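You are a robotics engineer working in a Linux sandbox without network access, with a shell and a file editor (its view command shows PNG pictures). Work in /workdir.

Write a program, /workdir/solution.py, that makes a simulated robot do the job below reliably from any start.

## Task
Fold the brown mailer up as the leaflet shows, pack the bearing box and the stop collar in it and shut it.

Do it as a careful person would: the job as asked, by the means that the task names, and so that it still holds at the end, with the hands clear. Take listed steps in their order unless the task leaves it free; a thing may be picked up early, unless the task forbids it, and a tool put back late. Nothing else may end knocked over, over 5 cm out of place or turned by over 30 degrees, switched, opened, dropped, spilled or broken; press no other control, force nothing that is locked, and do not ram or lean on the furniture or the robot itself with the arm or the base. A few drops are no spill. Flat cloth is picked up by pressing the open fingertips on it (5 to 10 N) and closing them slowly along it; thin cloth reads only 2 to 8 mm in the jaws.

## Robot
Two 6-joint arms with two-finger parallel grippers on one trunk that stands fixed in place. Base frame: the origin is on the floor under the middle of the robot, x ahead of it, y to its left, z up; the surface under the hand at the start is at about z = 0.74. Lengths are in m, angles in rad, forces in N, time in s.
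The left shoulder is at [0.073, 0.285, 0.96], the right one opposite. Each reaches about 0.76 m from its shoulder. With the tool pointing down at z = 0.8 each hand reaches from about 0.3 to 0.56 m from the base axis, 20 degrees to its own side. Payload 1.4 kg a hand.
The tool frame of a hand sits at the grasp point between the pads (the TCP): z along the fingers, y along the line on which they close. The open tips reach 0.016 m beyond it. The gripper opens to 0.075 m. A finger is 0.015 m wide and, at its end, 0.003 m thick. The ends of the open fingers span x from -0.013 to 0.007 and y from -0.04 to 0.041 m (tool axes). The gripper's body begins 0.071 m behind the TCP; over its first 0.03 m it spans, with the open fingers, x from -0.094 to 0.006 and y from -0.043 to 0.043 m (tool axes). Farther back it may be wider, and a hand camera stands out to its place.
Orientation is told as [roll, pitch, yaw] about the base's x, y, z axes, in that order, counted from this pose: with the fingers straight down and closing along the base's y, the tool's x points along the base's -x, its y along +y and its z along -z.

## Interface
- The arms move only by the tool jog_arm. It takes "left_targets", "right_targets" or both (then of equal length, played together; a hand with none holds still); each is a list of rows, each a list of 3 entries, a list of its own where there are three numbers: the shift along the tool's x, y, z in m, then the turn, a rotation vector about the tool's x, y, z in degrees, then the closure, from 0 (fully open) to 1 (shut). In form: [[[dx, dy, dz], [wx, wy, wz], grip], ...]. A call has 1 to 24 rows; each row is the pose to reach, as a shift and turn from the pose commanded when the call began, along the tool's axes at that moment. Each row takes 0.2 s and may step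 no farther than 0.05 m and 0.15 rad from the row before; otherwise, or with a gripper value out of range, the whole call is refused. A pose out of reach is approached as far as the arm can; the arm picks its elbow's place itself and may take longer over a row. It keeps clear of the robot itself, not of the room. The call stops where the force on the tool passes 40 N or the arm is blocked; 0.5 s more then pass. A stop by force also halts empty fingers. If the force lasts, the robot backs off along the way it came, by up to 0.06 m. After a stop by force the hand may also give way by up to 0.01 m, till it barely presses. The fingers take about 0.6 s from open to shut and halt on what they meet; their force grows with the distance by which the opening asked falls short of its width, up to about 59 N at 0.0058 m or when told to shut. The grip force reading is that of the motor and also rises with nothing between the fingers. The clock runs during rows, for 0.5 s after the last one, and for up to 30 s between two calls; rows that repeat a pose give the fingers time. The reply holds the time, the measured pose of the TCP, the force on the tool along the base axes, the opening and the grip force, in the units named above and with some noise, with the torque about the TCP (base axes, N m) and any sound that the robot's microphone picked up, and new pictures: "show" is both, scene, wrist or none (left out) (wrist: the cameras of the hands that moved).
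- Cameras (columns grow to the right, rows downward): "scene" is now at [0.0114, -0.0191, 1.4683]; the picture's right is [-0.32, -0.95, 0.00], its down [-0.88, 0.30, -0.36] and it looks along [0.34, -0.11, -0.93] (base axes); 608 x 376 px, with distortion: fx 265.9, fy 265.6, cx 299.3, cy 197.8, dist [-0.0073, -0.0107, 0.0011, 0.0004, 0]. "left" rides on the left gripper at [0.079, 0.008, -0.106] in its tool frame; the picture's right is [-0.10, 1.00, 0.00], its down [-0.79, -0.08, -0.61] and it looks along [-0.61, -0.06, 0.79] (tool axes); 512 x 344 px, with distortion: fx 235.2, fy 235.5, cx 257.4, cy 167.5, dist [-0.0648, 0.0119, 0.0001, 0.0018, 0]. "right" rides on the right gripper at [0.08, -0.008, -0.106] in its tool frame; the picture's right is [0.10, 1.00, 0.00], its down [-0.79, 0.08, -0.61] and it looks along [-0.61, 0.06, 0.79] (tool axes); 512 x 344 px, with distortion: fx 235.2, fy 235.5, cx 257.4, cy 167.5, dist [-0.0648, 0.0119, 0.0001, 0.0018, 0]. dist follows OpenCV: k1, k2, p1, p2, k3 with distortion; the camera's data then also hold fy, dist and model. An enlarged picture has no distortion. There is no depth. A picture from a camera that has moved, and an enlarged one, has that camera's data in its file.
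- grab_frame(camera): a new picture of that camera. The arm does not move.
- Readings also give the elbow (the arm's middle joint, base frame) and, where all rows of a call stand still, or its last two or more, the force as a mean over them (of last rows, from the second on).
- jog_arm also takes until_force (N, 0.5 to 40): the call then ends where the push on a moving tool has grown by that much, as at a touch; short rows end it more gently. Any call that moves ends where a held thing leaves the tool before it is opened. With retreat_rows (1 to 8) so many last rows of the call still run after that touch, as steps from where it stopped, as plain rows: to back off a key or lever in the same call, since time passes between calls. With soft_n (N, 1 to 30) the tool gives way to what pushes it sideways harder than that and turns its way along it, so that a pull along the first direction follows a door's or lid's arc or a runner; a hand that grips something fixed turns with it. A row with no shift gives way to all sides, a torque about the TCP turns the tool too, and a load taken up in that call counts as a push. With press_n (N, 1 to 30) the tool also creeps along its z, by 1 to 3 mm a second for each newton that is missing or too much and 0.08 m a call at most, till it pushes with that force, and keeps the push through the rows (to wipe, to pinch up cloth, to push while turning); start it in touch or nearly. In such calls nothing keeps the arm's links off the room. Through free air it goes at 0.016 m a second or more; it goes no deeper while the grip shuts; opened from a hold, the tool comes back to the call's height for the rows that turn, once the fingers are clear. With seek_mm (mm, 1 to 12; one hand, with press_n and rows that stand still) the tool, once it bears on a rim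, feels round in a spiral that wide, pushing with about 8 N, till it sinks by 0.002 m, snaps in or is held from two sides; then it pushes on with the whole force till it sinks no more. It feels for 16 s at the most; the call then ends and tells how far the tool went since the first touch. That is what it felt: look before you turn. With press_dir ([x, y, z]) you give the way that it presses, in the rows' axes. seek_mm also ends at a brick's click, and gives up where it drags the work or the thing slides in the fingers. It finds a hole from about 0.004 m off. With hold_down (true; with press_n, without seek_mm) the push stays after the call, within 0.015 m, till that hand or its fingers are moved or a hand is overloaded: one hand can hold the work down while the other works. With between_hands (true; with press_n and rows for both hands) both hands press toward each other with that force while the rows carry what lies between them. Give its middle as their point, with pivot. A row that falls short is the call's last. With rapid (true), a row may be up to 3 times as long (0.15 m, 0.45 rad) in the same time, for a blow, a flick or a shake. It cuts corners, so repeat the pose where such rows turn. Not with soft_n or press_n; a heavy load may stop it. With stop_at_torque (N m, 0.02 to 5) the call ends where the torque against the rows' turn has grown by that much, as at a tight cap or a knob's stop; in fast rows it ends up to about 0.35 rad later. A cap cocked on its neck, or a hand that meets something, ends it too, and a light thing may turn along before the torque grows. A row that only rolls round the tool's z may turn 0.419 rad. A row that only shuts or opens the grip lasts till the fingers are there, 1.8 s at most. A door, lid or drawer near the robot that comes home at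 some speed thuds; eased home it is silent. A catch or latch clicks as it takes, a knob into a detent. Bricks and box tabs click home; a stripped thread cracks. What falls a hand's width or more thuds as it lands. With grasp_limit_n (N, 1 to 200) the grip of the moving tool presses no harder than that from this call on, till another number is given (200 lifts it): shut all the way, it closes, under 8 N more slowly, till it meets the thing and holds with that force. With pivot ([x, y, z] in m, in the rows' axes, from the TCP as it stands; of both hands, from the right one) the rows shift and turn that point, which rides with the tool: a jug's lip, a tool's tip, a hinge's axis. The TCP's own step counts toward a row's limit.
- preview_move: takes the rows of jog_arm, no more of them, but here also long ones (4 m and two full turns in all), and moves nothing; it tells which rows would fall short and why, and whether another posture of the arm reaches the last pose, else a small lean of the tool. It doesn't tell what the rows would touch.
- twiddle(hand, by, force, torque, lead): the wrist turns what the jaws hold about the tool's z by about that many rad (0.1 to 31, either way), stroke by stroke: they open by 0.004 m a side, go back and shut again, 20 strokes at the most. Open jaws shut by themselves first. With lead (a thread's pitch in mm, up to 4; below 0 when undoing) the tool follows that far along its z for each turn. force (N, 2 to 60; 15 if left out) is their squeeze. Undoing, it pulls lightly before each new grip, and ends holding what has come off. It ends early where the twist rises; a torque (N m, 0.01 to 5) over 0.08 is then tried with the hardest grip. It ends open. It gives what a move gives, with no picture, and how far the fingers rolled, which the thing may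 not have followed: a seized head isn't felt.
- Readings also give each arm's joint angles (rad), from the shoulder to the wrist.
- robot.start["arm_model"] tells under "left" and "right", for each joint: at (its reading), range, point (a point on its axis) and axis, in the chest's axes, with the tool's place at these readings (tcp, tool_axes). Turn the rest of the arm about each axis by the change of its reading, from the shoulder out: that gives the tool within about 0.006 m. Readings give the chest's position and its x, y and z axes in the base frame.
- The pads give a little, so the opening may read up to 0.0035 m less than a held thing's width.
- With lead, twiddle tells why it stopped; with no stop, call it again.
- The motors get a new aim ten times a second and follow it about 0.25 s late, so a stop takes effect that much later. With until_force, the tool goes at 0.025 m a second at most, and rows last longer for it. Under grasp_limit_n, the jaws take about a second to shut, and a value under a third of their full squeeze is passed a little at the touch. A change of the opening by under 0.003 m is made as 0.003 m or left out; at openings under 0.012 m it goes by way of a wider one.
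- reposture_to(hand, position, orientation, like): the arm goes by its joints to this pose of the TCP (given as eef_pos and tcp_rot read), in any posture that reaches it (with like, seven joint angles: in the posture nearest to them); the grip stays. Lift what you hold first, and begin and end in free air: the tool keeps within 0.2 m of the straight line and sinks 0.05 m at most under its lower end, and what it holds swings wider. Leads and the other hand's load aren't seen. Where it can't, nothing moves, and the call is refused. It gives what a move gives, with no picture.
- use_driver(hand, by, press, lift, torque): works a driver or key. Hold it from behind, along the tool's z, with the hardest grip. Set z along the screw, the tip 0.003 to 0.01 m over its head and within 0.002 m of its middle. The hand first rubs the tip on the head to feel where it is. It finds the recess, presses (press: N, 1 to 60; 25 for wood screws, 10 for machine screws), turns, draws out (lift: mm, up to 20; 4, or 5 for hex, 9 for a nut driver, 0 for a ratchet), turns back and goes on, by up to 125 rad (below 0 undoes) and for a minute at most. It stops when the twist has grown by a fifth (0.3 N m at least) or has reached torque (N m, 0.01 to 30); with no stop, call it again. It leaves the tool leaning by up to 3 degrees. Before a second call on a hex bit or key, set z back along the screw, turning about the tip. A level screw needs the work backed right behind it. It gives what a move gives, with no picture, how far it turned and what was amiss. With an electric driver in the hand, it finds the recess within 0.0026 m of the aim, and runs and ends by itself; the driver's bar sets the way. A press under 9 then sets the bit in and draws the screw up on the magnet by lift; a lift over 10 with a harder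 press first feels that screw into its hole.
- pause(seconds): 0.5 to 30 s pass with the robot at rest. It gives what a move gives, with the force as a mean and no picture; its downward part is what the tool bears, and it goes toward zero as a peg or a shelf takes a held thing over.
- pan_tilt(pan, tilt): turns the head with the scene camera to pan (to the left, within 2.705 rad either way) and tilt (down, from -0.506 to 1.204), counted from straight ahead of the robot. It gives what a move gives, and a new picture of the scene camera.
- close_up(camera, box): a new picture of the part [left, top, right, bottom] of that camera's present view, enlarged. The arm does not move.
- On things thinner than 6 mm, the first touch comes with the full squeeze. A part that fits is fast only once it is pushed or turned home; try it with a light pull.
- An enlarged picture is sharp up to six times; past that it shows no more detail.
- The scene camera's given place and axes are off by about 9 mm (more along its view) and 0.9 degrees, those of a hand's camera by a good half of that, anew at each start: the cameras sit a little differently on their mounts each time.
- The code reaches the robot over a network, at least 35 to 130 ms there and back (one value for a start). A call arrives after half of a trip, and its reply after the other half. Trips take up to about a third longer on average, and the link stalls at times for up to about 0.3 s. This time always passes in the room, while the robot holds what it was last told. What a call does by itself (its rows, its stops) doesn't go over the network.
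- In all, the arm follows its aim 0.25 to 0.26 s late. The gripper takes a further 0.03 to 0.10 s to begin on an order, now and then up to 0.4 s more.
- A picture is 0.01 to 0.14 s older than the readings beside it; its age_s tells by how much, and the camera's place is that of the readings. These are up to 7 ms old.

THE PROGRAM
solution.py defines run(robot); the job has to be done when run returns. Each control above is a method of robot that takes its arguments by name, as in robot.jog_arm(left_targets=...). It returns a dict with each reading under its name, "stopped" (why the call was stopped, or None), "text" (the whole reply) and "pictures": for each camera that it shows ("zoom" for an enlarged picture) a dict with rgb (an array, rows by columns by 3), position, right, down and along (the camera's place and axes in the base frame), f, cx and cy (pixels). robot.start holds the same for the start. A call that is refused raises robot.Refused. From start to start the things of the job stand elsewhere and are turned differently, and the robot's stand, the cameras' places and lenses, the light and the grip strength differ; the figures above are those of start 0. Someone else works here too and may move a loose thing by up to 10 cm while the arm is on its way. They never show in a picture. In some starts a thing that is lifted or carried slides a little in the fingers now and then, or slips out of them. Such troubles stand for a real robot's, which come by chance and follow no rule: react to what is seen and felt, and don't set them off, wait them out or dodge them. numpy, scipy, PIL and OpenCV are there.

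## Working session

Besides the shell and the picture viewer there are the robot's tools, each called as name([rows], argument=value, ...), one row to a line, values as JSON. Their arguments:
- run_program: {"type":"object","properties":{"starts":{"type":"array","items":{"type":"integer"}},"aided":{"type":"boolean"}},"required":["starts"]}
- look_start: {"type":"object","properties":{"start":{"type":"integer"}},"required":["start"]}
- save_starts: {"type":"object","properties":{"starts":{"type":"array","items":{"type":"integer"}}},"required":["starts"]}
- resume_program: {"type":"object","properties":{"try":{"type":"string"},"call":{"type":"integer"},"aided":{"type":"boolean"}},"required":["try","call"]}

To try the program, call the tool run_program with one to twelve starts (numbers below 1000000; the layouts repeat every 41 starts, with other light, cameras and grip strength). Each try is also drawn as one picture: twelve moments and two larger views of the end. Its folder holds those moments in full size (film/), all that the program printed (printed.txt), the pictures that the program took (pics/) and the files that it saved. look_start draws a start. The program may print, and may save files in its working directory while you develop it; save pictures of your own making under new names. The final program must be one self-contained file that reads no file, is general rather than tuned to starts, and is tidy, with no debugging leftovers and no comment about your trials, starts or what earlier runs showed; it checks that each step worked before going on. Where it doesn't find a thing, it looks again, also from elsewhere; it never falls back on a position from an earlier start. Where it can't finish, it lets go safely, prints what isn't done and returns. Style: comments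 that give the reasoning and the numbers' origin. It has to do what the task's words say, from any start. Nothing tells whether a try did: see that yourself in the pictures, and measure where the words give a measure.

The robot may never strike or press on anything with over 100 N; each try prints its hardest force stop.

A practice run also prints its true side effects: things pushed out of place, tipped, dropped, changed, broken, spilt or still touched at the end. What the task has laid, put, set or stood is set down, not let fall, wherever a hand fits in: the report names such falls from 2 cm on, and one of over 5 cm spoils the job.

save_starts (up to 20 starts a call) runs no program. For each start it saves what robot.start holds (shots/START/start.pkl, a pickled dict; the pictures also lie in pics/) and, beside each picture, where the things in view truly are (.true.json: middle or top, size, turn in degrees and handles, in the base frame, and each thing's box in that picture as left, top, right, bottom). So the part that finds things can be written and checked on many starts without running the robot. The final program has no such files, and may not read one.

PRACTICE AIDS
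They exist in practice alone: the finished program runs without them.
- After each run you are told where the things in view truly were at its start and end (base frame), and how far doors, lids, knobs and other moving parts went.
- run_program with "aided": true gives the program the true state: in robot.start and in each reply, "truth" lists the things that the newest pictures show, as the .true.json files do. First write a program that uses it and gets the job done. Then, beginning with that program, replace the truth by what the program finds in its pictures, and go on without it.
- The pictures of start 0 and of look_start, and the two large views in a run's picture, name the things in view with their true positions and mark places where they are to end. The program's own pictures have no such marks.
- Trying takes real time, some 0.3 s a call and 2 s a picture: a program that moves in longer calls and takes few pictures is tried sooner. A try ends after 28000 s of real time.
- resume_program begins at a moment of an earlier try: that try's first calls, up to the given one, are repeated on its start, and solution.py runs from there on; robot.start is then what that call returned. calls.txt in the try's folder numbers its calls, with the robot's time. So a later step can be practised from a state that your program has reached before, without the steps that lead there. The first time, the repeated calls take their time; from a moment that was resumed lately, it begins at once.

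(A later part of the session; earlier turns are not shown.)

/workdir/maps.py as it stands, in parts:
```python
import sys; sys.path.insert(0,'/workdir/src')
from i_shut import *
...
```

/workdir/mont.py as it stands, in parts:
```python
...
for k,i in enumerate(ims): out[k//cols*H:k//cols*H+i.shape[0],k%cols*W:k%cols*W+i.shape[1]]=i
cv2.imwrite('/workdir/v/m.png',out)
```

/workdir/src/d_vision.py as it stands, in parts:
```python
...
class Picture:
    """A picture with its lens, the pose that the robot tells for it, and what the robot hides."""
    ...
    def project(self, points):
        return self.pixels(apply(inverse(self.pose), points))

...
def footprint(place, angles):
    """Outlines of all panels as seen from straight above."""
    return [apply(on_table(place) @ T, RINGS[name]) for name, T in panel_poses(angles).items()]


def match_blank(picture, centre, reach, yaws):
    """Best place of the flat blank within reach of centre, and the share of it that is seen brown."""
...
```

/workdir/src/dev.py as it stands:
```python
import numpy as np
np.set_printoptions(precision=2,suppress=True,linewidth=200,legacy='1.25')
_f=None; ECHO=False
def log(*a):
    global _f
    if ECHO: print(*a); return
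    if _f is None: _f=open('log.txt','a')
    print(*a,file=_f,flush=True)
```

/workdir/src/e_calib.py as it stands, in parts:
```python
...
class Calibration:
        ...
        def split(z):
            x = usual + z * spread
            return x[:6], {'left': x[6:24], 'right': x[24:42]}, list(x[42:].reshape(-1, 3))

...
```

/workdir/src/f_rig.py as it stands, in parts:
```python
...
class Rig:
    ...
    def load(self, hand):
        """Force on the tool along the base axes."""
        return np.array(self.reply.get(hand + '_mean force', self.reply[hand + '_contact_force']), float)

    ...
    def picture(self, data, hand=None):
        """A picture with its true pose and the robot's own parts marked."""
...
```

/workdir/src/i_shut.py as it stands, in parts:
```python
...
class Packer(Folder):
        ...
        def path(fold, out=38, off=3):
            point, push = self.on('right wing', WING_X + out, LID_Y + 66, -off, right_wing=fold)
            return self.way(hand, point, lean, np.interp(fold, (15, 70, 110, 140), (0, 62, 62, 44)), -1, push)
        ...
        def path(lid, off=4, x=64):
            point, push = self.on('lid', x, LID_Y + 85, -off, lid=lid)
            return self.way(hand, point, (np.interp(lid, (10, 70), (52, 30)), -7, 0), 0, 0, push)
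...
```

run_program(starts=[0,1,2,3,4,5,6,7,8,9], aided=true)

```text
start 0: the program ran to its end; ended at 45 s after 27 calls; force stops 0; side effects: none; picture: runs/073_start0/film.png
truly, at the start (base frame, m): brown mailer middle [0.36, -0.095, 0.741], turned -21.0 degrees; bearing box middle [0.224, 0.201, 0.749], turned -160.0 degrees; brown mailer inside top [0.361, -0.091, 0.743], turned -21.0 degrees; stop collar middle [0.279, -0.403, 0.748], turned -154.0 degrees; brown mailer left back ear middle [0.283, 0.027, 0.741], turned to 0.0 degrees (shut 90.0, open 0.0); brown mailer front wall middle [0.329, -0.177, 0.741], turned to 0.0 degrees (shut 90.0, open 0.0); brown mailer left outer wall middle [0.243, -0.051, 0.741], turned to -0.0 degrees (shut 90.0, open 0.0); brown mailer left wall top middle [0.21, -0.039, 0.741], turned to -0.0 degrees (shut 90.0, open 0.0); brown mailer left lid wing middle [0.323, 0.106, 0.741], turned to 0.0 degrees (shut 90.0, open 0.0); brown mailer left inner wall middle [0.178, -0.027, 0.741], turned to 0.0 degrees (shut 90.0, open 0.0); brown mailer back wall middle [0.391, -0.012, 0.741], turned to -0.0 degrees (shut 90.0, open 0.0); brown mailer right front ear middle [0.437, -0.217, 0.741], turned to -0.0 degrees (shut 90.0, open 0.0); brown mailer left front ear middle [0.222, -0.136, 0.741], turned to -0.0 degrees (shut 90.0, open 0.0); brown mailer lid middle [0.421, 0.068, 0.741], turned to -0.0 degrees (shut 90.0, open 0.0); brown mailer right outer wall middle [0.477, -0.139, 0.741], turned to -0.0 degrees (shut 90.0, open 0.0); brown mailer right wall top middle [0.509, -0.151, 0.741], turned to 0.0 degrees (shut 90.0, open 0.0)
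truly, at the end (base frame, m): brown mailer middle [0.36, -0.095, 0.741], turned -21.0 degrees; bearing box middle [0.224, 0.201, 0.749], turned -160.0 degrees; brown mailer inside top [0.361, -0.091, 0.743], turned -21.0 degrees; stop collar middle [0.279, -0.403, 0.748], turned -154.0 degrees
truly, parts that move: brown mailer left back ear turns from 90 (shut) to 0 (open) degrees: 0 at the start, 0 to 0 on the way, 0 at the end; brown mailer front wall turns from 90 (shut) to 0 (open) degrees: 0 at the start, 0 to 0 on the way, 0 at the end; brown mailer left outer wall turns from 90 (shut) to 0 (open) degrees: -0 at the start, -0 to -0 on the way, -0 at the end; brown mailer left wall top turns from 90 (shut) to 0 (open) degrees: -0 at the start, -0 to -0 on the way, -0 at the end; brown mailer left lid wing turns from 90 (shut) to 0 (open) degrees: 0 at the start, 0 to 0 on the way, 0 at the end; brown mailer left inner wall turns from 90 (shut) to 0 (open) degrees: 0 at the start, 0 to 0 on the way, 0 at the end; brown mailer back wall turns from 90 (shut) to 0 (open) degrees: -0 at the start, -0 to -0 on the way, -0 at the end; brown mailer right front ear turns from 90 (shut) to 0 (open) degrees: -0 at the start, -0 to -0 on the way, -0 at the end

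start 1: the program ran to its end; ended at 44 s after 27 calls; force stops 0; side effects: none; picture: runs/073_start1/film.png
truly, at the start (base frame, m): brown mailer middle [0.28, -0.018, 0.741], turned -105.0 degrees; bearing box middle [0.327, 0.3, 0.749], turned 162.0 degrees; brown mailer inside top [0.284, -0.019, 0.743], turned -105.0 degrees; stop collar middle [0.461, -0.359, 0.748], turned 2.0 degrees; brown mailer left wall top middle [0.322, 0.137, 0.741], turned to 0.0 degrees (shut 90.0, open 0.0); brown mailer left outer wall middle [0.313, 0.103, 0.741], turned to -0.0 degrees (shut 90.0, open 0.0); brown mailer left inner wall middle [0.331, 0.17, 0.741], turned to 0.0 degrees (shut 90.0, open 0.0); brown mailer left front ear middle [0.227, 0.116, 0.741], turned to -0.0 degrees (shut 90.0, open 0.0); brown mailer left back ear middle [0.394, 0.07, 0.741], turned to 0.0 degrees (shut 90.0, open 0.0); brown mailer front wall middle [0.195, 0.005, 0.741], turned to 0.0 degrees (shut 90.0, open 0.0); brown mailer back wall middle [0.365, -0.041, 0.741], turned to -0.0 degrees (shut 90.0, open 0.0); brown mailer left lid wing middle [0.476, 0.038, 0.741], turned to 0.0 degrees (shut 90.0, open 0.0); brown mailer lid middle [0.448, -0.064, 0.741], turned to -0.0 degrees (shut 90.0, open 0.0); brown mailer right outer wall middle [0.247, -0.138, 0.741], turned to -0.0 degrees (shut 90.0, open 0.0); brown mailer right front ear middle [0.166, -0.106, 0.741], turned to -0.0 degrees (shut 90.0, open 0.0); brown mailer right back ear middle [0.333, -0.151, 0.741], turned to 0.0 degrees (shut 90.0, open 0.0)
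truly, at the end (base frame, m): brown mailer middle [0.28, -0.018, 0.741], turned -105.0 degrees; brown mailer inside top [0.284, -0.019, 0.743], turned -105.0 degrees; stop collar middle [0.461, -0.359, 0.748], turned 2.0 degrees
truly, parts that move: brown mailer left wall top turns from 90 (shut) to 0 (open) degrees: 0 at the start, 0 to 0 on the way, 0 at the end; brown mailer left outer wall turns from 90 (shut) to 0 (open) degrees: -0 at the start, -0 to -0 on the way, -0 at the end; brown mailer left inner wall turns from 90 (shut) to 0 (open) degrees: 0 at the start, 0 to 0 on the way, 0 at the end; brown mailer left front ear turns from 90 (shut) to 0 (open) degrees: -0 at the start, -0 to -0 on the way, -0 at the end; brown mailer left back ear turns from 90 (shut) to 0 (open) degrees: 0 at the start, 0 to 0 on the way, 0 at the end; brown mailer front wall turns from 90 (shut) to 0 (open) degrees: 0 at the start, 0 to 0 on the way, 0 at the end; brown mailer back wall turns from 90 (shut) to 0 (open) degrees: -0 at the start, -0 to -0 on the way, -0 at the end; brown mailer left lid wing turns from 90 (shut) to 0 (open) degrees: 0 at the start, 0 to 0 on the way, 0 at the end

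start 2: the program ran to its end; ended at 45 s after 27 calls; force stops 0; side effects: none; picture: runs/073_start2/film.png
truly, at the start (base frame, m): brown mailer middle [0.293, -0.071, 0.741], turned -122.0 degrees; bearing box middle [0.292, 0.217, 0.749], turned -45.0 degrees; brown mailer inside top [0.297, -0.073, 0.743], turned -122.0 degrees; stop collar middle [0.341, -0.411, 0.748], turned 61.0 degrees; brown mailer left front ear middle [0.282, 0.072, 0.741], turned to -0.0 degrees (shut 90.0, open 0.0); brown mailer right back ear middle [0.305, -0.215, 0.741], turned to 0.0 degrees (shut 90.0, open 0.0); brown mailer front wall middle [0.219, -0.024, 0.741], turned to 0.0 degrees (shut 90.0, open 0.0); brown mailer left outer wall middle [0.36, 0.034, 0.741], turned to -0.0 degrees (shut 90.0, open 0.0); brown mailer right lid wing middle [0.384, -0.254, 0.741], turned to 0.0 degrees (shut 90.0, open 0.0); brown mailer right wall top middle [0.208, -0.206, 0.741], turned to 0.0 degrees (shut 90.0, open 0.0); brown mailer right inner wall middle [0.189, -0.235, 0.741], turned to 0.0 degrees (shut 90.0, open 0.0); brown mailer right outer wall middle [0.226, -0.177, 0.741], turned to -0.0 degrees (shut 90.0, open 0.0); brown mailer left wall top middle [0.379, 0.064, 0.741], turned to 0.0 degrees (shut 90.0, open 0.0); brown mailer left inner wall middle [0.398, 0.093, 0.741], turned to 0.0 degrees (shut 90.0, open 0.0); brown mailer left back ear middle [0.428, -0.021, 0.741], turned to 0.0 degrees (shut 90.0, open 0.0); brown mailer back wall middle [0.368, -0.119, 0.741], turned to -0.0 degrees (shut 90.0, open 0.0)
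truly, at the end (base frame, m): brown mailer middle [0.293, -0.071, 0.741], turned -122.0 degrees; brown mailer inside top [0.297, -0.073, 0.743], turned -122.0 degrees; stop collar middle [0.341, -0.411, 0.748], turned 61.0 degrees; brown mailer right lid wing middle [0.384, -0.254, 0.741], turned to 0.0 degrees (shut 90.0, open 0.0); brown mailer right back ear middle [0.305, -0.215, 0.741], turned to 0.0 degrees (shut 90.0, open 0.0)
truly, parts that move: brown mailer left front ear turns from 90 (shut) to 0 (open) degrees: -0 at the start, -0 to -0 on the way, -0 at the end; brown mailer right back ear turns from 90 (shut) to 0 (open) degrees: 0 at the start, 0 to 0 on the way, 0 at the end; brown mailer front wall turns from 90 (shut) to 0 (open) degrees: 0 at the start, 0 to 0 on the way, 0 at the end; brown mailer left outer wall turns from 90 (shut) to 0 (open) degrees: -0 at the start, -0 to -0 on the way, -0 at the end; brown mailer right lid wing turns from 90 (shut) to 0 (open) degrees: 0 at the start, 0 to 0 on the way, 0 at the end; brown mailer right wall top turns from 90 (shut) to 0 (open) degrees: 0 at the start, 0 to 0 on the way, 0 at the end; brown mailer right inner wall turns from 90 (shut) to 0 (open) degrees: 0 at the start, 0 to 0 on the way, 0 at the end; brown mailer right outer wall turns from 90 (shut) to 0 (open) degrees: -0 at the start, -0 to -0 on the way, -0 at the end

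start 3: the program ran to its end; ended at 45 s after 27 calls; force stops 0; side effects: none; picture: runs/073_start3/film.png
truly, at the start (base frame, m): brown mailer middle [0.406, 0.012, 0.741], turned -102.0 degrees; bearing box middle [0.53, 0.283, 0.749], turned -60.0 degrees; brown mailer inside top [0.41, 0.011, 0.743], turned -102.0 degrees; stop collar middle [0.351, -0.25, 0.748], turned -42.0 degrees; brown mailer right front ear middle [0.298, -0.082, 0.741], turned to -0.0 degrees (shut 90.0, open 0.0); brown mailer left front ear middle [0.345, 0.143, 0.741], turned to -0.0 degrees (shut 90.0, open 0.0); brown mailer right wall top middle [0.373, -0.144, 0.741], turned to 0.0 degrees (shut 90.0, open 0.0); brown mailer right outer wall middle [0.38, -0.11, 0.741], turned to -0.0 degrees (shut 90.0, open 0.0); brown mailer front wall middle [0.32, 0.03, 0.741], turned to 0.0 degrees (shut 90.0, open 0.0); brown mailer right inner wall middle [0.366, -0.178, 0.741], turned to 0.0 degrees (shut 90.0, open 0.0); brown mailer left outer wall middle [0.432, 0.135, 0.741], turned to -0.0 degrees (shut 90.0, open 0.0); brown mailer left wall top middle [0.439, 0.169, 0.741], turned to 0.0 degrees (shut 90.0, open 0.0); brown mailer right back ear middle [0.467, -0.118, 0.741], turned to 0.0 degrees (shut 90.0, open 0.0); brown mailer left inner wall middle [0.446, 0.202, 0.741], turned to 0.0 degrees (shut 90.0, open 0.0); brown mailer left back ear middle [0.515, 0.107, 0.741], turned to 0.0 degrees (shut 90.0, open 0.0); brown mailer back wall middle [0.492, -0.006, 0.741], turned to -0.0 degrees (shut 90.0, open 0.0)
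truly, at the end (base frame, m): brown mailer middle [0.406, 0.012, 0.741], turned -102.0 degrees; brown mailer inside top [0.41, 0.011, 0.743], turned -102.0 degrees; stop collar middle [0.351, -0.25, 0.748], turned -42.0 degrees
truly, parts that move: brown mailer right front ear turns from 90 (shut) to 0 (open) degrees: -0 at the start, -0 to -0 on the way, -0 at the end; brown mailer left front ear turns from 90 (shut) to 0 (open) degrees: -0 at the start, -0 to -0 on the way, -0 at the end; brown mailer right wall top turns from 90 (shut) to 0 (open) degrees: 0 at the start, 0 to 0 on the way, 0 at the end; brown mailer right outer wall turns from 90 (shut) to 0 (open) degrees: -0 at the start, -0 to -0 on the way, -0 at the end; brown mailer front wall turns from 90 (shut) to 0 (open) degrees: 0 at the start, 0 to 0 on the way, 0 at the end; brown mailer right inner wall turns from 90 (shut) to 0 (open) degrees: 0 at the start, 0 to 0 on the way, 0 at the end; brown mailer left outer wall turns from 90 (shut) to 0 (open) degrees: -0 at the start, -0 to -0 on the way, -0 at the end; brown mailer left wall top turns from 90 (shut) to 0 (open) degrees: 0 at the start, 0 to 0 on the way, 0 at the end

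start 4: the program ran to its end; ended at 35 s after 19 calls; force stops 0; side effects: none; picture: runs/073_start4/film.png
truly, at the start (base frame, m): brown mailer middle [0.382, -0.137, 0.741], turned 38.0 degrees; bearing box middle [0.399, 0.26, 0.749], turned 148.0 degrees; brown mailer inside top [0.38, -0.134, 0.743], turned 38.0 degrees; stop collar middle [0.259, -0.421, 0.748], turned -137.0 degrees; brown mailer lid middle [0.276, 0.001, 0.741], turned to -0.0 degrees (shut 90.0, open 0.0); brown mailer tuck flap middle [0.225, 0.067, 0.741], turned to -0.0 degrees (shut 90.0, open 0.0); brown mailer right lid wing middle [0.359, 0.066, 0.741], turned to 0.0 degrees (shut 90.0, open 0.0); brown mailer back wall middle [0.328, -0.067, 0.741], turned to -0.0 degrees (shut 90.0, open 0.0); brown mailer left lid wing middle [0.192, -0.063, 0.741], turned to 0.0 degrees (shut 90.0, open 0.0); brown mailer left outer wall middle [0.284, -0.213, 0.741], turned to -0.0 degrees (shut 90.0, open 0.0); brown mailer left front ear middle [0.344, -0.276, 0.741], turned to -0.0 degrees (shut 90.0, open 0.0); brown mailer left wall top middle [0.256, -0.234, 0.741], turned to 0.0 degrees (shut 90.0, open 0.0); brown mailer right back ear middle [0.42, 0.002, 0.741], turned to 0.0 degrees (shut 90.0, open 0.0); brown mailer left inner wall middle [0.229, -0.255, 0.741], turned to 0.0 degrees (shut 90.0, open 0.0); brown mailer front wall middle [0.436, -0.206, 0.741], turned to 0.0 degrees (shut 90.0, open 0.0); brown mailer left back ear middle [0.238, -0.138, 0.741], turned to 0.0 degrees (shut 90.0, open 0.0)
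truly, at the end (base frame, m): brown mailer middle [0.382, -0.137, 0.741], turned 38.0 degrees; brown mailer inside top [0.38, -0.134, 0.743], turned 38.0 degrees; stop collar middle [0.259, -0.421, 0.748], turned -137.0 degrees; brown mailer left front ear middle [0.344, -0.276, 0.741], turned to -0.0 degrees (shut 90.0, open 0.0); brown mailer left inner wall middle [0.229, -0.255, 0.741], turned to 0.0 degrees (shut 90.0, open 0.0); brown mailer left wall top middle [0.256, -0.234, 0.741], turned to 0.0 degrees (shut 90.0, open 0.0); brown mailer left outer wall middle [0.284, -0.213, 0.741], turned to -0.0 degrees (shut 90.0, open 0.0)
truly, parts that move: brown mailer lid turns from 90 (shut) to 0 (open) degrees: -0 at the start, -0 to -0 on the way, -0 at the end; brown mailer tuck flap turns from 90 (shut) to 0 (open) degrees: -0 at the start, -0 to -0 on the way, -0 at the end; brown mailer right lid wing turns from 90 (shut) to 0 (open) degrees: 0 at the start, 0 to 0 on the way, 0 at the end; brown mailer back wall turns from 90 (shut) to 0 (open) degrees: -0 at the start, -0 to -0 on the way, -0 at the end; brown mailer left lid wing turns from 90 (shut) to 0 (open) degrees: 0 at the start, 0 to 0 on the way, 0 at the end; brown mailer left outer wall turns from 90 (shut) to 0 (open) degrees: -0 at the start, -0 to -0 on the way, -0 at the end; brown mailer left front ear turns from 90 (shut) to 0 (open) degrees: -0 at the start, -0 to -0 on the way, -0 at the end; brown mailer left wall top turns from 90 (shut) to 0 (open) degrees: 0 at the start, 0 to 0 on the way, 0 at the end

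start 5: the program ran to its end; ended at 46 s after 26 calls; force stops 0; side effects: none; picture: runs/073_start5/film.png
truly, at the start (base frame, m): brown mailer middle [0.248, 0.018, 0.741], turned -114.0 degrees; bearing box middle [0.2, 0.354, 0.749], turned -53.0 degrees; brown mailer inside top [0.252, 0.016, 0.743], turned -114.0 degrees; stop collar middle [0.353, -0.4, 0.748], turned 164.0 degrees; brown mailer left outer wall middle [0.3, 0.132, 0.741], turned to -0.0 degrees (shut 90.0, open 0.0); brown mailer left wall top middle [0.314, 0.164, 0.741], turned to 0.0 degrees (shut 90.0, open 0.0); brown mailer left back ear middle [0.374, 0.087, 0.741], turned to 0.0 degrees (shut 90.0, open 0.0); brown mailer left inner wall middle [0.328, 0.195, 0.741], turned to 0.0 degrees (shut 90.0, open 0.0); brown mailer left front ear middle [0.217, 0.159, 0.741], turned to -0.0 degrees (shut 90.0, open 0.0); brown mailer back wall middle [0.328, -0.019, 0.741], turned to -0.0 degrees (shut 90.0, open 0.0); brown mailer left lid wing middle [0.451, 0.041, 0.741], turned to 0.0 degrees (shut 90.0, open 0.0); brown mailer front wall middle [0.168, 0.054, 0.741], turned to 0.0 degrees (shut 90.0, open 0.0); brown mailer lid middle [0.407, -0.054, 0.741], turned to -0.0 degrees (shut 90.0, open 0.0); brown mailer right back ear middle [0.279, -0.123, 0.741], turned to 0.0 degrees (shut 90.0, open 0.0); brown mailer right outer wall middle [0.196, -0.096, 0.741], turned to -0.0 degrees (shut 90.0, open 0.0); brown mailer tuck flap middle [0.482, -0.089, 0.741], turned to -0.0 degrees (shut 90.0, open 0.0)
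truly, at the end (base frame, m): brown mailer middle [0.248, 0.018, 0.741], turned -114.0 degrees; brown mailer inside top [0.252, 0.016, 0.743], turned -114.0 degrees; stop collar middle [0.353, -0.4, 0.748], turned 164.0 degrees
truly, parts that move: brown mailer left outer wall turns from 90 (shut) to 0 (open) degrees: -0 at the start, -0 to -0 on the way, -0 at the end; brown mailer left wall top turns from 90 (shut) to 0 (open) degrees: 0 at the start, 0 to 0 on the way, 0 at the end; brown mailer left back ear turns from 90 (shut) to 0 (open) degrees: 0 at the start, 0 to 0 on the way, 0 at the end; brown mailer left inner wall turns from 90 (shut) to 0 (open) degrees: 0 at the start, 0 to 0 on the way, 0 at the end; brown mailer left front ear turns from 90 (shut) to 0 (open) degrees: -0 at the start, -0 to -0 on the way, -0 at the end; brown mailer back wall turns from 90 (shut) to 0 (open) degrees: -0 at the start, -0 to -0 on the way, -0 at the end; brown mailer left lid wing turns from 90 (shut) to 0 (open) degrees: 0 at the start, 0 to 0 on the way, 0 at the end; brown mailer front wall turns from 90 (shut) to 0 (open) degrees: 0 at the start, 0 to 0 on the way, 0 at the end

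start 6: the program ran to its end; ended at 44 s after 27 calls; force stops 0; side effects: none; picture: runs/073_start6/film.png
truly, at the start (base frame, m): brown mailer middle [0.464, -0.056, 0.741], turned -77.0 degrees; bearing box middle [0.56, 0.208, 0.749], turned 81.0 degrees; brown mailer inside top [0.468, -0.055, 0.743], turned -77.0 degrees; stop collar middle [0.616, -0.388, 0.748], turned -83.0 degrees; brown mailer front wall middle [0.379, -0.077, 0.741], turned to 0.0 degrees (shut 90.0, open 0.0); brown mailer right front ear middle [0.406, -0.188, 0.741], turned to -0.0 degrees (shut 90.0, open 0.0); brown mailer right outer wall middle [0.493, -0.178, 0.741], turned to -0.0 degrees (shut 90.0, open 0.0); brown mailer left front ear middle [0.353, 0.036, 0.741], turned to -0.0 degrees (shut 90.0, open 0.0); brown mailer right wall top middle [0.501, -0.212, 0.741], turned to 0.0 degrees (shut 90.0, open 0.0); brown mailer right inner wall middle [0.509, -0.245, 0.741], turned to 0.0 degrees (shut 90.0, open 0.0); brown mailer left outer wall middle [0.435, 0.065, 0.741], turned to -0.0 degrees (shut 90.0, open 0.0); brown mailer left inner wall middle [0.419, 0.133, 0.741], turned to 0.0 degrees (shut 90.0, open 0.0); brown mailer right back ear middle [0.575, -0.148, 0.741], turned to 0.0 degrees (shut 90.0, open 0.0); brown mailer back wall middle [0.55, -0.036, 0.741], turned to -0.0 degrees (shut 90.0, open 0.0); brown mailer left wall top middle [0.427, 0.099, 0.741], turned to 0.0 degrees (shut 90.0, open 0.0); brown mailer left back ear middle [0.522, 0.076, 0.741], turned to 0.0 degrees (shut 90.0, open 0.0)
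truly, at the end (base frame, m): brown mailer middle [0.464, -0.056, 0.741], turned -77.0 degrees; brown mailer inside top [0.468, -0.055, 0.743], turned -77.0 degrees; stop collar middle [0.616, -0.388, 0.748], turned -83.0 degrees
truly, parts that move: brown mailer front wall turns from 90 (shut) to 0 (open) degrees: 0 at the start, 0 to 0 on the way, 0 at the end; brown mailer right front ear turns from 90 (shut) to 0 (open) degrees: -0 at the start, -0 to -0 on the way, -0 at the end; brown mailer right outer wall turns from 90 (shut) to 0 (open) degrees: -0 at the start, -0 to -0 on the way, -0 at the end; brown mailer left front ear turns from 90 (shut) to 0 (open) degrees: -0 at the start, -0 to -0 on the way, -0 at the end; brown mailer right wall top turns from 90 (shut) to 0 (open) degrees: 0 at the start, 0 to 0 on the way, 0 at the end; brown mailer right inner wall turns from 90 (shut) to 0 (open) degrees: 0 at the start, 0 to 0 on the way, 0 at the end; brown mailer left outer wall turns from 90 (shut) to 0 (open) degrees: -0 at the start, -0 to -0 on the way, -0 at the end; brown mailer left inner wall turns from 90 (shut) to 0 (open) degrees: 0 at the start, 0 to 0 on the way, 0 at the end

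start 7: the program ran to its end; ended at 44 s after 27 calls; force stops 0; side effects: none; picture: runs/073_start7/film.png
truly, at the start (base frame, m): brown mailer middle [0.308, -0.181, 0.741], turned -106.0 degrees; bearing box middle [0.233, 0.237, 0.749], turned 11.0 degrees; brown mailer inside top [0.312, -0.182, 0.743], turned -106.0 degrees; stop collar middle [0.466, -0.489, 0.748], turned 48.0 degrees; brown mailer right inner wall middle [0.253, -0.367, 0.741], turned to 0.0 degrees (shut 90.0, open 0.0); brown mailer right wall top middle [0.263, -0.335, 0.741], turned to 0.0 degrees (shut 90.0, open 0.0); brown mailer right back ear middle [0.359, -0.316, 0.741], turned to 0.0 degrees (shut 90.0, open 0.0); brown mailer right outer wall middle [0.273, -0.301, 0.741], turned to -0.0 degrees (shut 90.0, open 0.0); brown mailer right lid wing middle [0.446, -0.331, 0.741], turned to 0.0 degrees (shut 90.0, open 0.0); brown mailer right front ear middle [0.193, -0.267, 0.741], turned to -0.0 degrees (shut 90.0, open 0.0); brown mailer back wall middle [0.393, -0.206, 0.741], turned to -0.0 degrees (shut 90.0, open 0.0); brown mailer lid middle [0.476, -0.23, 0.741], turned to -0.0 degrees (shut 90.0, open 0.0); brown mailer tuck flap middle [0.555, -0.254, 0.741], turned to -0.0 degrees (shut 90.0, open 0.0); brown mailer front wall middle [0.224, -0.156, 0.741], turned to 0.0 degrees (shut 90.0, open 0.0); brown mailer left inner wall middle [0.363, 0.005, 0.741], turned to 0.0 degrees (shut 90.0, open 0.0); brown mailer left lid wing middle [0.506, -0.13, 0.741], turned to 0.0 degrees (shut 90.0, open 0.0)
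truly, at the end (base frame, m): brown mailer middle [0.308, -0.181, 0.741], turned -106.0 degrees; brown mailer inside top [0.312, -0.182, 0.743], turned -106.0 degrees; stop collar middle [0.466, -0.489, 0.748], turned 48.0 degrees; brown mailer right outer wall middle [0.273, -0.301, 0.741], turned to -0.0 degrees (shut 90.0, open 0.0); brown mailer right back ear middle [0.359, -0.316, 0.741], turned to 0.0 degrees (shut 90.0, open 0.0); brown mailer right lid wing middle [0.446, -0.331, 0.741], turned to 0.0 degrees (shut 90.0, open 0.0)
truly, parts that move: brown mailer right inner wall turns from 90 (shut) to 0 (open) degrees: 0 at the start, 0 to 0 on the way, 0 at the end; brown mailer right wall top turns from 90 (shut) to 0 (open) degrees: 0 at the start, 0 to 0 on the way, 0 at the end; brown mailer right back ear turns from 90 (shut) to 0 (open) degrees: 0 at the start, 0 to 0 on the way, 0 at the end; brown mailer right outer wall turns from 90 (shut) to 0 (open) degrees: -0 at the start, -0 to -0 on the way, -0 at the end; brown mailer right lid wing turns from 90 (shut) to 0 (open) degrees: 0 at the start, 0 to 0 on the way, 0 at the end; brown mailer right front ear turns from 90 (shut) to 0 (open) degrees: -0 at the start, -0 to -0 on the way, -0 at the end; brown mailer back wall turns from 90 (shut) to 0 (open) degrees: -0 at the start, -0 to -0 on the way, -0 at the end; brown mailer lid turns from 90 (shut) to 0 (open) degrees: -0 at the start, -0 to -0 on the way, -0 at the end

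start 8: the program ran to its end; ended at 45 s after 27 calls; force stops 0; side effects: none; picture: runs/073_start8/film.png
truly, at the start (base frame, m): brown mailer middle [0.38, -0.196, 0.741], turned -69.0 degrees; bearing box middle [0.391, 0.217, 0.749], turned 128.0 degrees; brown mailer inside top [0.384, -0.194, 0.743], turned -69.0 degrees; stop collar middle [0.55, -0.389, 0.748], turned 141.0 degrees; brown mailer right front ear middle [0.34, -0.334, 0.741], turned to -0.0 degrees (shut 90.0, open 0.0); brown mailer right inner wall middle [0.449, -0.377, 0.741], turned to 0.0 degrees (shut 90.0, open 0.0); brown mailer right wall top middle [0.437, -0.345, 0.741], turned to 0.0 degrees (shut 90.0, open 0.0); brown mailer right outer wall middle [0.424, -0.313, 0.741], turned to -0.0 degrees (shut 90.0, open 0.0); brown mailer front wall middle [0.298, -0.227, 0.741], turned to 0.0 degrees (shut 90.0, open 0.0)
truly, at the end (base frame, m): brown mailer middle [0.38, -0.196, 0.741], turned -69.0 degrees; bearing box middle [0.391, 0.217, 0.749], turned 128.0 degrees; brown mailer inside top [0.384, -0.194, 0.743], turned -69.0 degrees; stop collar middle [0.55, -0.389, 0.748], turned 141.0 degrees; brown mailer right inner wall middle [0.449, -0.377, 0.741], turned to 0.0 degrees (shut 90.0, open 0.0); brown mailer right wall top middle [0.437, -0.345, 0.741], turned to 0.0 degrees (shut 90.0, open 0.0); brown mailer right outer wall middle [0.424, -0.313, 0.741], turned to -0.0 degrees (shut 90.0, open 0.0)
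truly, parts that move: brown mailer right front ear turns from 90 (shut) to 0 (open) degrees: -0 at the start, -0 to -0 on the way, -0 at the end; brown mailer right inner wall turns from 90 (shut) to 0 (open) degrees: 0 at the start, 0 to 0 on the way, 0 at the end; brown mailer right wall top turns from 90 (shut) to 0 (open) degrees: 0 at the start, 0 to 0 on the way, 0 at the end; brown mailer right outer wall turns from 90 (shut) to 0 (open) degrees: -0 at the start, -0 to -0 on the way, -0 at the end; brown mailer front wall turns from 90 (shut) to 0 (open) degrees: 0 at the start, 0 to 0 on the way, 0 at the end; brown mailer left outer wall turns from 90 (shut) to 0 (open) degrees: -0 at the start, -0 to -0 on the way, -0 at the end; brown mailer left back ear turns from 90 (shut) to 0 (open) degrees: 0 at the start, 0 to 0 on the way, 0 at the end; brown mailer left wall top turns from 90 (shut) to 0 (open) degrees: 0 at the start, 0 to 0 on the way, 0 at the end

start 9: the program ran to its end; ended at 46 s after 27 calls; force stops 0; side effects: none; picture: runs/073_start9/film.png
truly, at the start (base frame, m): brown mailer middle [0.342, 0.016, 0.741], turned -96.0 degrees; bearing box middle [0.442, 0.244, 0.749], turned -58.0 degrees; brown mailer inside top [0.346, 0.015, 0.743], turned -96.0 degrees; stop collar middle [0.455, -0.201, 0.748], turned -100.0 degrees; brown mailer right inner wall middle [0.323, -0.177, 0.741], turned to 0.0 degrees (shut 90.0, open 0.0); brown mailer right wall top middle [0.326, -0.143, 0.741], turned to 0.0 degrees (shut 90.0, open 0.0); brown mailer right outer wall middle [0.329, -0.109, 0.741], turned to -0.0 degrees (shut 90.0, open 0.0); brown mailer right back ear middle [0.417, -0.107, 0.741],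 turned to 0.0 degrees (shut 90.0, open 0.0); brown mailer right front ear middle [0.244, -0.09, 0.741], turned to -0.0 degrees (shut 90.0, open 0.0); brown mailer right lid wing middle [0.505, -0.106, 0.741], turned to 0.0 degrees (shut 90.0, open 0.0); brown mailer back wall middle [0.429, 0.007, 0.741], turned to -0.0 degrees (shut 90.0, open 0.0); brown mailer front wall middle [0.254, 0.024, 0.741], turned to 0.0 degrees (shut 90.0, open 0.0); brown mailer lid middle [0.515, -0.001, 0.741], turned to -0.0 degrees (shut 90.0, open 0.0); brown mailer tuck flap middle [0.598, -0.009, 0.741], turned to -0.0 degrees (shut 90.0, open 0.0); brown mailer left inner wall middle [0.36, 0.209, 0.741], turned to 0.0 degrees (shut 90.0, open 0.0); brown mailer left back ear middle [0.439, 0.122, 0.741], turned to 0.0 degrees (shut 90.0, open 0.0)
truly, at the end (base frame, m): brown mailer middle [0.342, 0.016, 0.741], turned -96.0 degrees; bearing box middle [0.442, 0.244, 0.749], turned -58.0 degrees; brown mailer inside top [0.346, 0.015, 0.743], turned -96.0 degrees; stop collar middle [0.455, -0.201, 0.748], turned -100.0 degrees
truly, parts that move: brown mailer right inner wall turns from 90 (shut) to 0 (open) degrees: 0 at the start, 0 to 0 on the way, 0 at the end; brown mailer right wall top turns from 90 (shut) to 0 (open) degrees: 0 at the start, 0 to 0 on the way, 0 at the end; brown mailer right outer wall turns from 90 (shut) to 0 (open) degrees: -0 at the start, -0 to -0 on the way, -0 at the end; brown mailer right back ear turns from 90 (shut) to 0 (open) degrees: 0 at the start, 0 to 0 on the way, 0 at the end; brown mailer right front ear turns from 90 (shut) to 0 (open) degrees: -0 at the start, -0 to -0 on the way, -0 at the end; brown mailer right lid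 wing turns from 90 (shut) to 0 (open) degrees: 0 at the start, 0 to 0 on the way, 0 at the end; brown mailer back wall turns from 90 (shut) to 0 (open) degrees: -0 at the start, -0 to -0 on the way, -0 at the end; brown mailer front wall turns from 90 (shut) to 0 (open) degrees: 0 at the start, 0 to 0 on the way, 0 at the end
```

```bash
cd /workdir; for s in 0 1 2 3 4 5 6 7 8 9; do echo "== $s: $(grep -E '^blank' runs/073_start$s/log.txt | cut -c1-50) $(grep -E '^sight' runs/073_start$s/log.txt | awk '{printf "%s%s/%s ",substr($2,1,1),$3,$4}') $(grep -E '^calibrated' runs/073_start$s/log.txt | cut -c1-60)"; grep -E '^(bearing|stop|STOP|REACH|NEAR)' runs/073_start$s/log.txt | cut -c1-110 | tr '\n' ';'; echo; done
cat > /tmp/t2.py <<'E'
import sys; sys.path.insert(0,'/workdir/src')
from i_shut import *
ims=[]
for s in range(10):
    raw=pickle.load(open(f'/workdir/runs/073_start{s}/raw.pkl','rb')); im=raw[0][1]['rgb'][...,::-1].copy(); cv2.putText(im,str(s),(5,25),0,1,(0,0,255),2); ims.append(im)
ims+=[ims[0]*0]*2
cv2.imwrite('/workdir/v/m.png',cv2.resize(np.vstack([np.hstack(ims[i:i+3]) for i in range(0,12,3)]),None,fx=.75,fy=.75,interpolation=cv2.INTER_AREA))
E
python3 /tmp/t2.py
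```

```text
== 0: blank [348. -94. -20.] 0.9636232074727009 N183/0.93 l136/0.94 l132/0.91 l140/0.92 l114/0.93 r95/0.91 r74/0.88 r87/0.9 r105/0.91  calibrated 33.32625455826273 [354.37 -93.38 -20.23] 
bearing box True [216.38 200.41  19.3 ] [0.224, 0.201, 0.749];stop collar True [ 274.92 -401.17   11.31] [0.279, -0.403, 0.748];
== 1: blank [ 292.  -26. -104.] 0.9095926412614981 N169/0.93 l89/0.81 l96/0.87 l95/0.89 l81/0.89 r99/0.89 r117/0.9 r140/0.94 r72/0.89  calibrated 33.59213970331999 [ 280.19  -19.55 -105.31] 
bearing box True [326.5  294.93  72.7 ] [0.327, 0.3, 0.749];stop collar True [ 459.86 -359.06  -11.29] [0.461, -0.359, 0.748];
== 2: blank [ 300.  -62. -124.] 0.9090669478123352 N169/0.92 l91/0.91 l96/0.98 l92/0.88 l82/0.94 r124/0.91 r129/0.95 r157/0.91 r94/0.88  calibrated 48.69581477016622 [ 301.22  -71.91 -122.12] 
bearing box False None [0.292, 0.217, 0.749];stop collar True [ 351.27 -409.72    0.85] [0.341, -0.411, 0.748];
== 3: blank [ 428.    6. -104.] 0.9783180026281209 N237/0.94 l115/0.97 l125/0.98 l148/0.93 l122/0.89 r118/0.92 r126/0.94 r156/0.92 r105/0.95  calibrated 31.682338497819444 [ 408.28    5.88 -102.79] 
bearing box False None [0.53, 0.283, 0.749];stop collar True [ 349.02 -254.56   -7.54] [0.351, -0.25, 0.748];
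== 4: blank [ 364. -134.   36.] 0.8797626895187871 N147/0.91 l109/0.96 l119/0.94 r138/0.91 r167/0.95  calibrated 15.863562544880796 [ 376.31 -136.39   37.58] 
bearing box True [392.51 258.32  58.02] [0.399, 0.26, 0.749];stop collar True [ 250.51 -421.04   -7.04] [0.259, -0.421, 0.748];
== 5: blank [ 256.   22. -116.] 0.7446052631578948 N146/0.91 l82/0.86 l92/0.84 l82/0.8 l70/0.95 r95/0.9 r124/0.92 r134/0.89 r73/0.81  calibrated 38.00287873944301 [ 237.5    13.75 -114.73] 
bearing box False None [0.2, 0.354, 0.749];stop collar True [ 342.74 -404.54    2.77] [0.353, -0.4, 0.748];
== 6: blank [472. -66. -76.] 1.0504135486411974 N234/0.93 l143/0.97 l123/0.9 l134/0.92 l80/0.88 r174/0.98 r141/0.92 r146/0.91 r121/0.94  calibrated 27.79901701139356 [466.16 -63.08 -77.5 ] 
bearing box True [565.97 197.74  -9.8 ] [0.56, 0.208, 0.749];stop collar True [ 611.17 -395.37   12.99] [0.616, -0.388, 0.748];
== 7: blank [ 328. -182. -108.] 0.9771740560452572 N184/0.95 l110/0.98 l105/0.92 l112/0.93 l71/0.9 r88/0.81 r128/0.93 r142/0.94 r73/0.86  calibrated 40.940870154153025 [ 310.11 -179.08 -106.96] 
bearing box True [236.58 236.38  99.85] [0.233, 0.237, 0.749];stop collar True [ 463.83 -487.23   -5.29] [0.466, -0.489, 0.748];
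== 8: blank [ 388. -190.  -68.] 1.0642007926023778 N238/0.95 l4/0.03 l12/0.1 l29/0.14 l17/0.13 r102/0.9 r104/0.97 r129/0.92 r102/0.9  calibrated 15.645729442510142 [ 382.02 -192.78  -68.81] 
bearing box True [389.09 217.83  38.62] [0.391, 0.217, 0.749];stop collar True [ 552.13 -383.37   -2.91] [0.55, -0.389, 0.748];
== 9: blank [332.   2. -96.] 1.0283440747073525 N194/0.93 l109/0.93 l123/0.92 l136/0.93 l65/0.87 r51/0.44 r124/0.97 r143/0.93 r82/0.92  calibrated 30.894162688407338 [335.21  13.43 -95.44] 
bearing box True [433.7  239.89  32.29] [0.442, 0.244, 0.749];stop collar True [ 447.62 -202.88   -5.18] [0.455, -0.201, 0.748];
```

View /workdir/v/m.png

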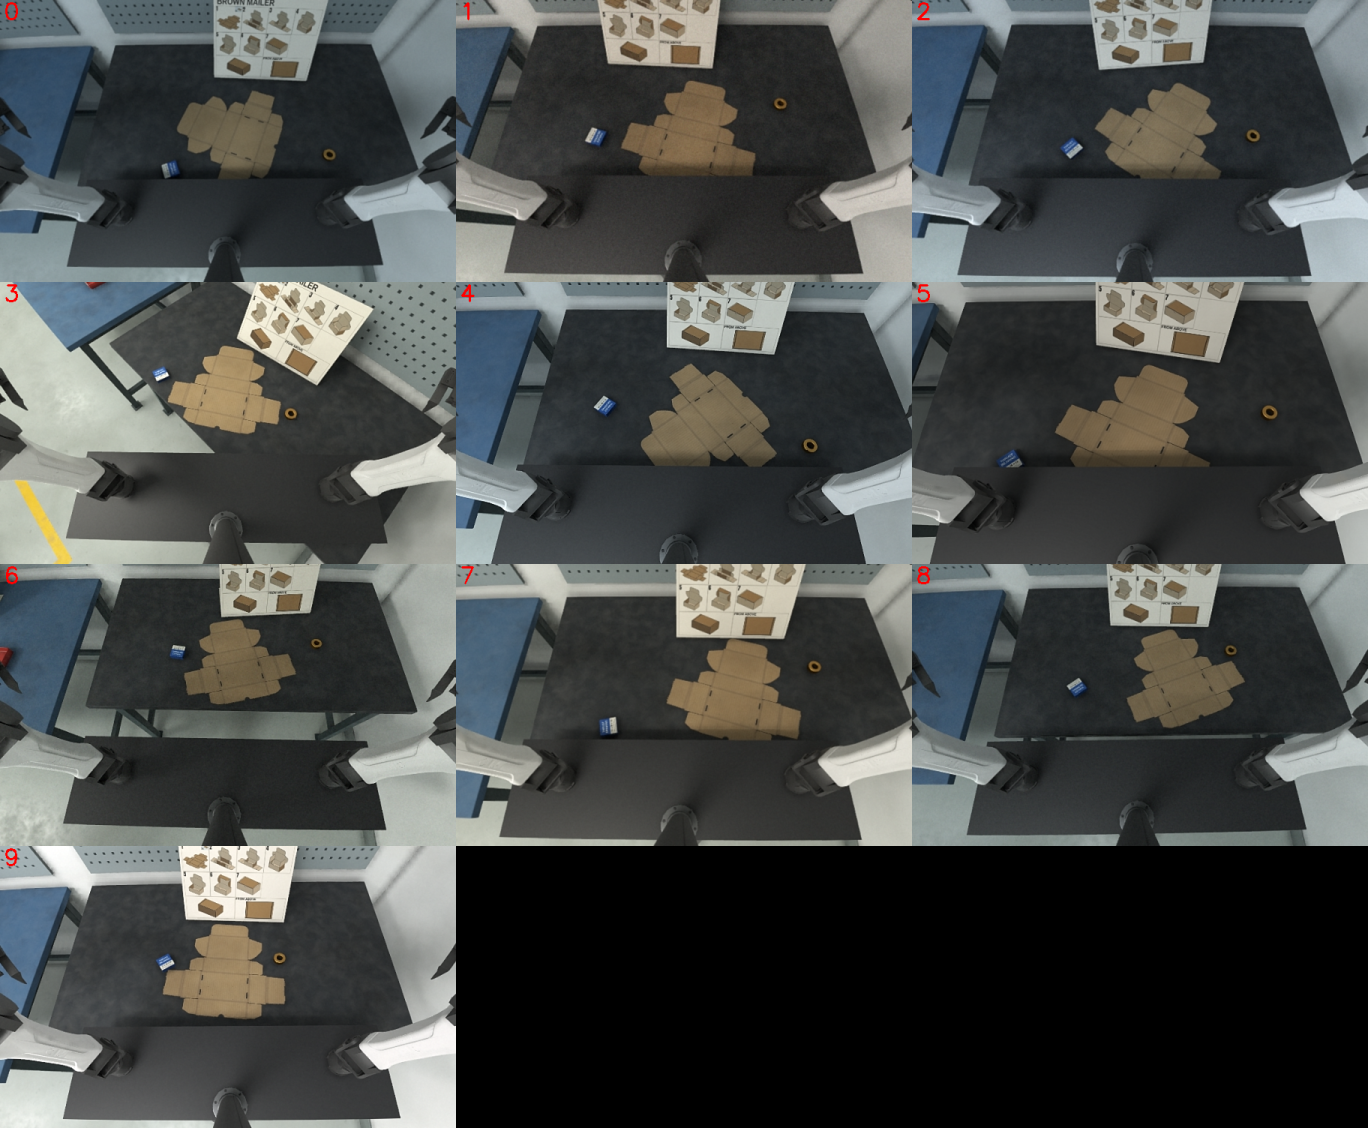

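```bash
cd /workdir && cat > /tmp/t2.py <<'E'
import sys; sys.path.insert(0,'/workdir/src')
from i_shut import *
ims=[]
def add(im): ims.append(cv2.resize(np.clip(im,0,255).astype(np.uint8),(400,268)))
for s,k in ((8,2),(8,4),(9,6),(9,7)):
    raw=pickle.load(open(f'/workdir/runs/073_start{s}/raw.pkl','rb')); d=raw[k][1]; p=Picture(d); add(d['rgb'][...,::-1]); add(p.rgb[...,::-1])
for s in (2,3,5):
    raw=pickle.load(open(f'/workdir/runs/073_start{s}/raw.pkl','rb')); print(s,len(raw)); add(raw[-2][1]['rgb'][...,::-1])
    print(open(f'/workdir/runs/073_start{s}/log.txt').read().split('locate')[1])
ims+=[ims[0]*0]
cv2.imwrite('/workdir/v/m.png',np.vstack([np.hstack(ims[i:i+4]) for i in range(0,12,4)]))
E
python3 /tmp/t2.py | cut -c1-150
```

```text
2 14
 [ 301.2  -71.8 -122.1] moved [ 0.   0.1 -0. ] 173 0.92 |  M[293, -71, 741] -122.0
  item bearing box [299.9 215.4  46.2] miss 3.9 36
bearing box False None [0.292, 0.217, 0.749]
  item stop collar [ 351.3 -409.7    0.9] miss 1.3 36
stop collar True [ 351.27 -409.72    0.85] [0.341, -0.411, 0.748]
SAVED 26 

3 14
 [ 408.3    5.8 -102.8] moved [ 0.  -0.1 -0. ] 236 0.94 |  M[406, 12, 741] -102.0
  item bearing box [543.1 277.1  28.5] miss 7.0 36
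bearing box False None [0.53, 0.283, 0.749]
  item stop collar [ 349.  -254.6   -7.5] miss 1.4 36
stop collar True [ 349.02 -254.56   -7.54] [0.351, -0.25, 0.748]
SAVED 26 

5 13
 [ 237.5   13.9 -114.7] moved [ 0.   0.2 -0. ] 146 0.94 |  M[248, 18, 741] -114.0
bearing box False None [0.2, 0.354, 0.749]
  item stop collar [ 342.7 -404.5    2.8] miss 1.2 36
stop collar True [ 342.74 -404.54    2.77] [0.353, -0.4, 0.748]
SAVED 25 
```

View /workdir/v/m.png

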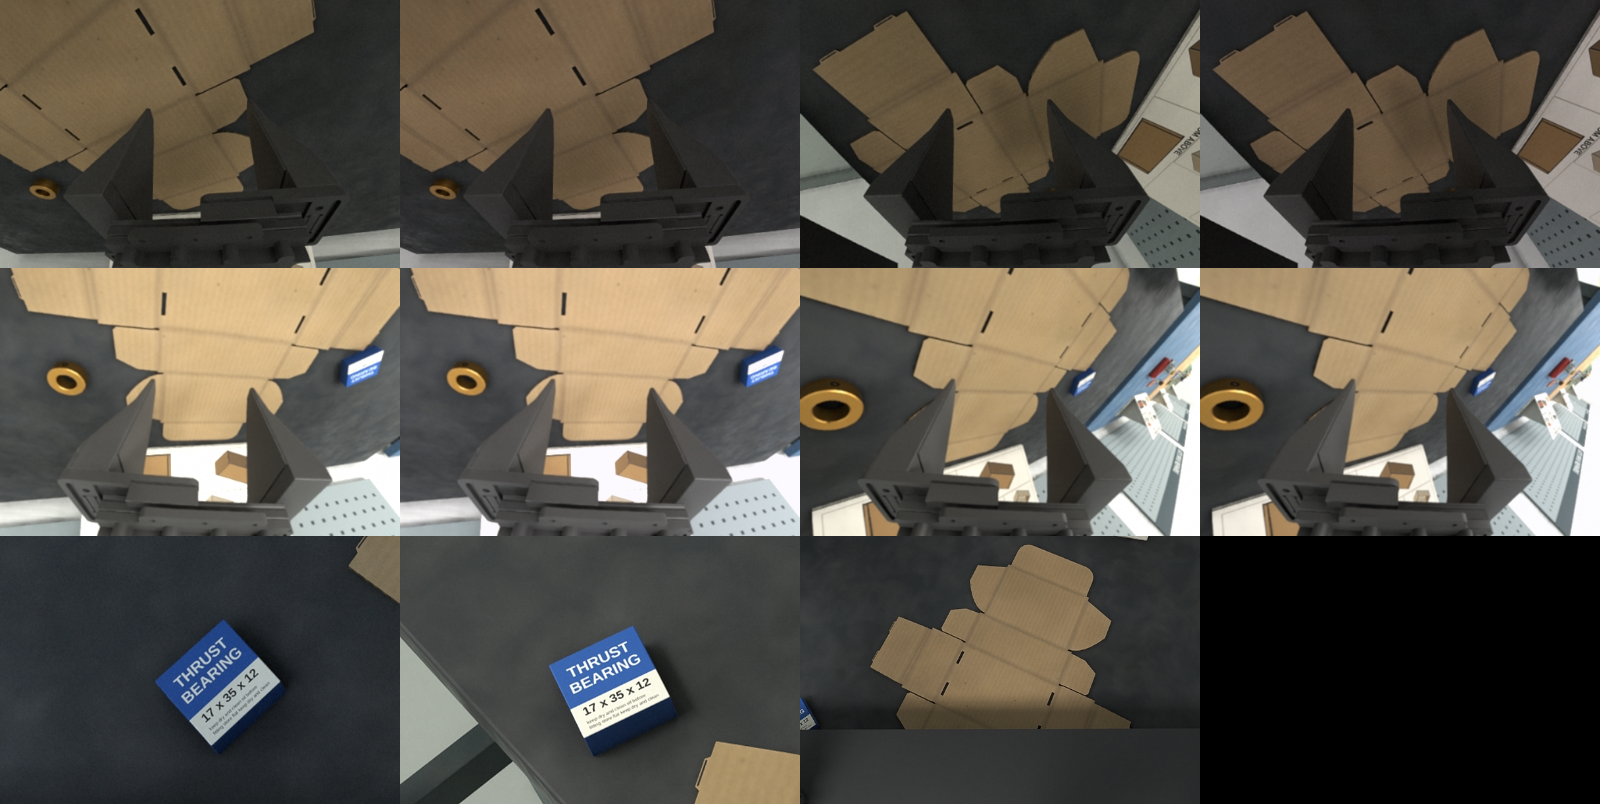

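```bash
cd /workdir && cat > replay.py <<'E'
"""offline: a robot that serves saved pictures in order (raw.pkl)"""
import sys; sys.path.insert(0,'/workdir/src')
from i_shut import *
import dev
def job(run):
    raw=pickle.load(open(f'/workdir/runs/{run}/raw.pkl','rb'))
    class R: start=raw[0][2]
    j=Packer(R)
    def pic(k):
        j.rig.reply=raw[k][2]; return j.rig.picture(raw[k][1],raw[k][0])
    return j,raw,pic
def overlay(p,place,A={},col=(0,255,0),im=None):
    im=np.ascontiguousarray(np.clip(p.rgb[...,::-1]*1.5,0,255).astype(np.uint8)) if im is None else im
    for o in footprint(place,A): cv2.polylines(im,[np.round(p.project(o)).astype(np.int32)],True,col,1)
    return im
E
cat > /tmp/t2.py <<'E'
import sys; sys.path.insert(0,'/workdir')
from replay import *
dev.ECHO=True; ims=[]
for s,ks in ((8,(2,3,4)),(9,(6,))):
  j,raw,pic=job(f'073_start{s}'); p=pic(0); place,_=match_blank(p,vec(400,-50),300,np.arange(-180,180,4)); c=j.rig.calibration; c.places.append(place); c.add(pic(1)); place=c.places[-1]
  for k in ks:
    p=pic(k); im=overlay(p,place)
    for reach,yy in ((48,6),(90,12)):
        at,sh=match_blank(p,place[:2],reach,place[2]+np.arange(-yy,yy+1,2)); print(s,k,reach,at-place,sh)
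    ims.append(overlay(p,at,col=(0,0,255),im=im))
cv2.imwrite('/workdir/v/m.png',np.vstack([np.hstack(ims[i:i+2]) for i in range(0,4,2)]))
E
python3 /tmp/t2.py | cut -c1-150
```

```text
sight None 238 0.95
8 2 48 [ 48. -48.  -4.] 0.6570903843631116
8 2 90 [ 90. -86.   8.] 0.7188405797101449
8 3 48 [  8. -48.  -6.] 0.6645394736842105
8 3 90 [ 18. -86.  -2.] 0.6979016393442623
8 4 48 [ 16. -48.   4.] 0.6515431284621472
8 4 90 [ 90. -90.   2.] 0.6672789294148518
sight None 194 0.93
9 6 48 [48. 32.  4.] 0.6659625033007658
9 6 90 [70. 38.  4.] 0.6829944547134935
```

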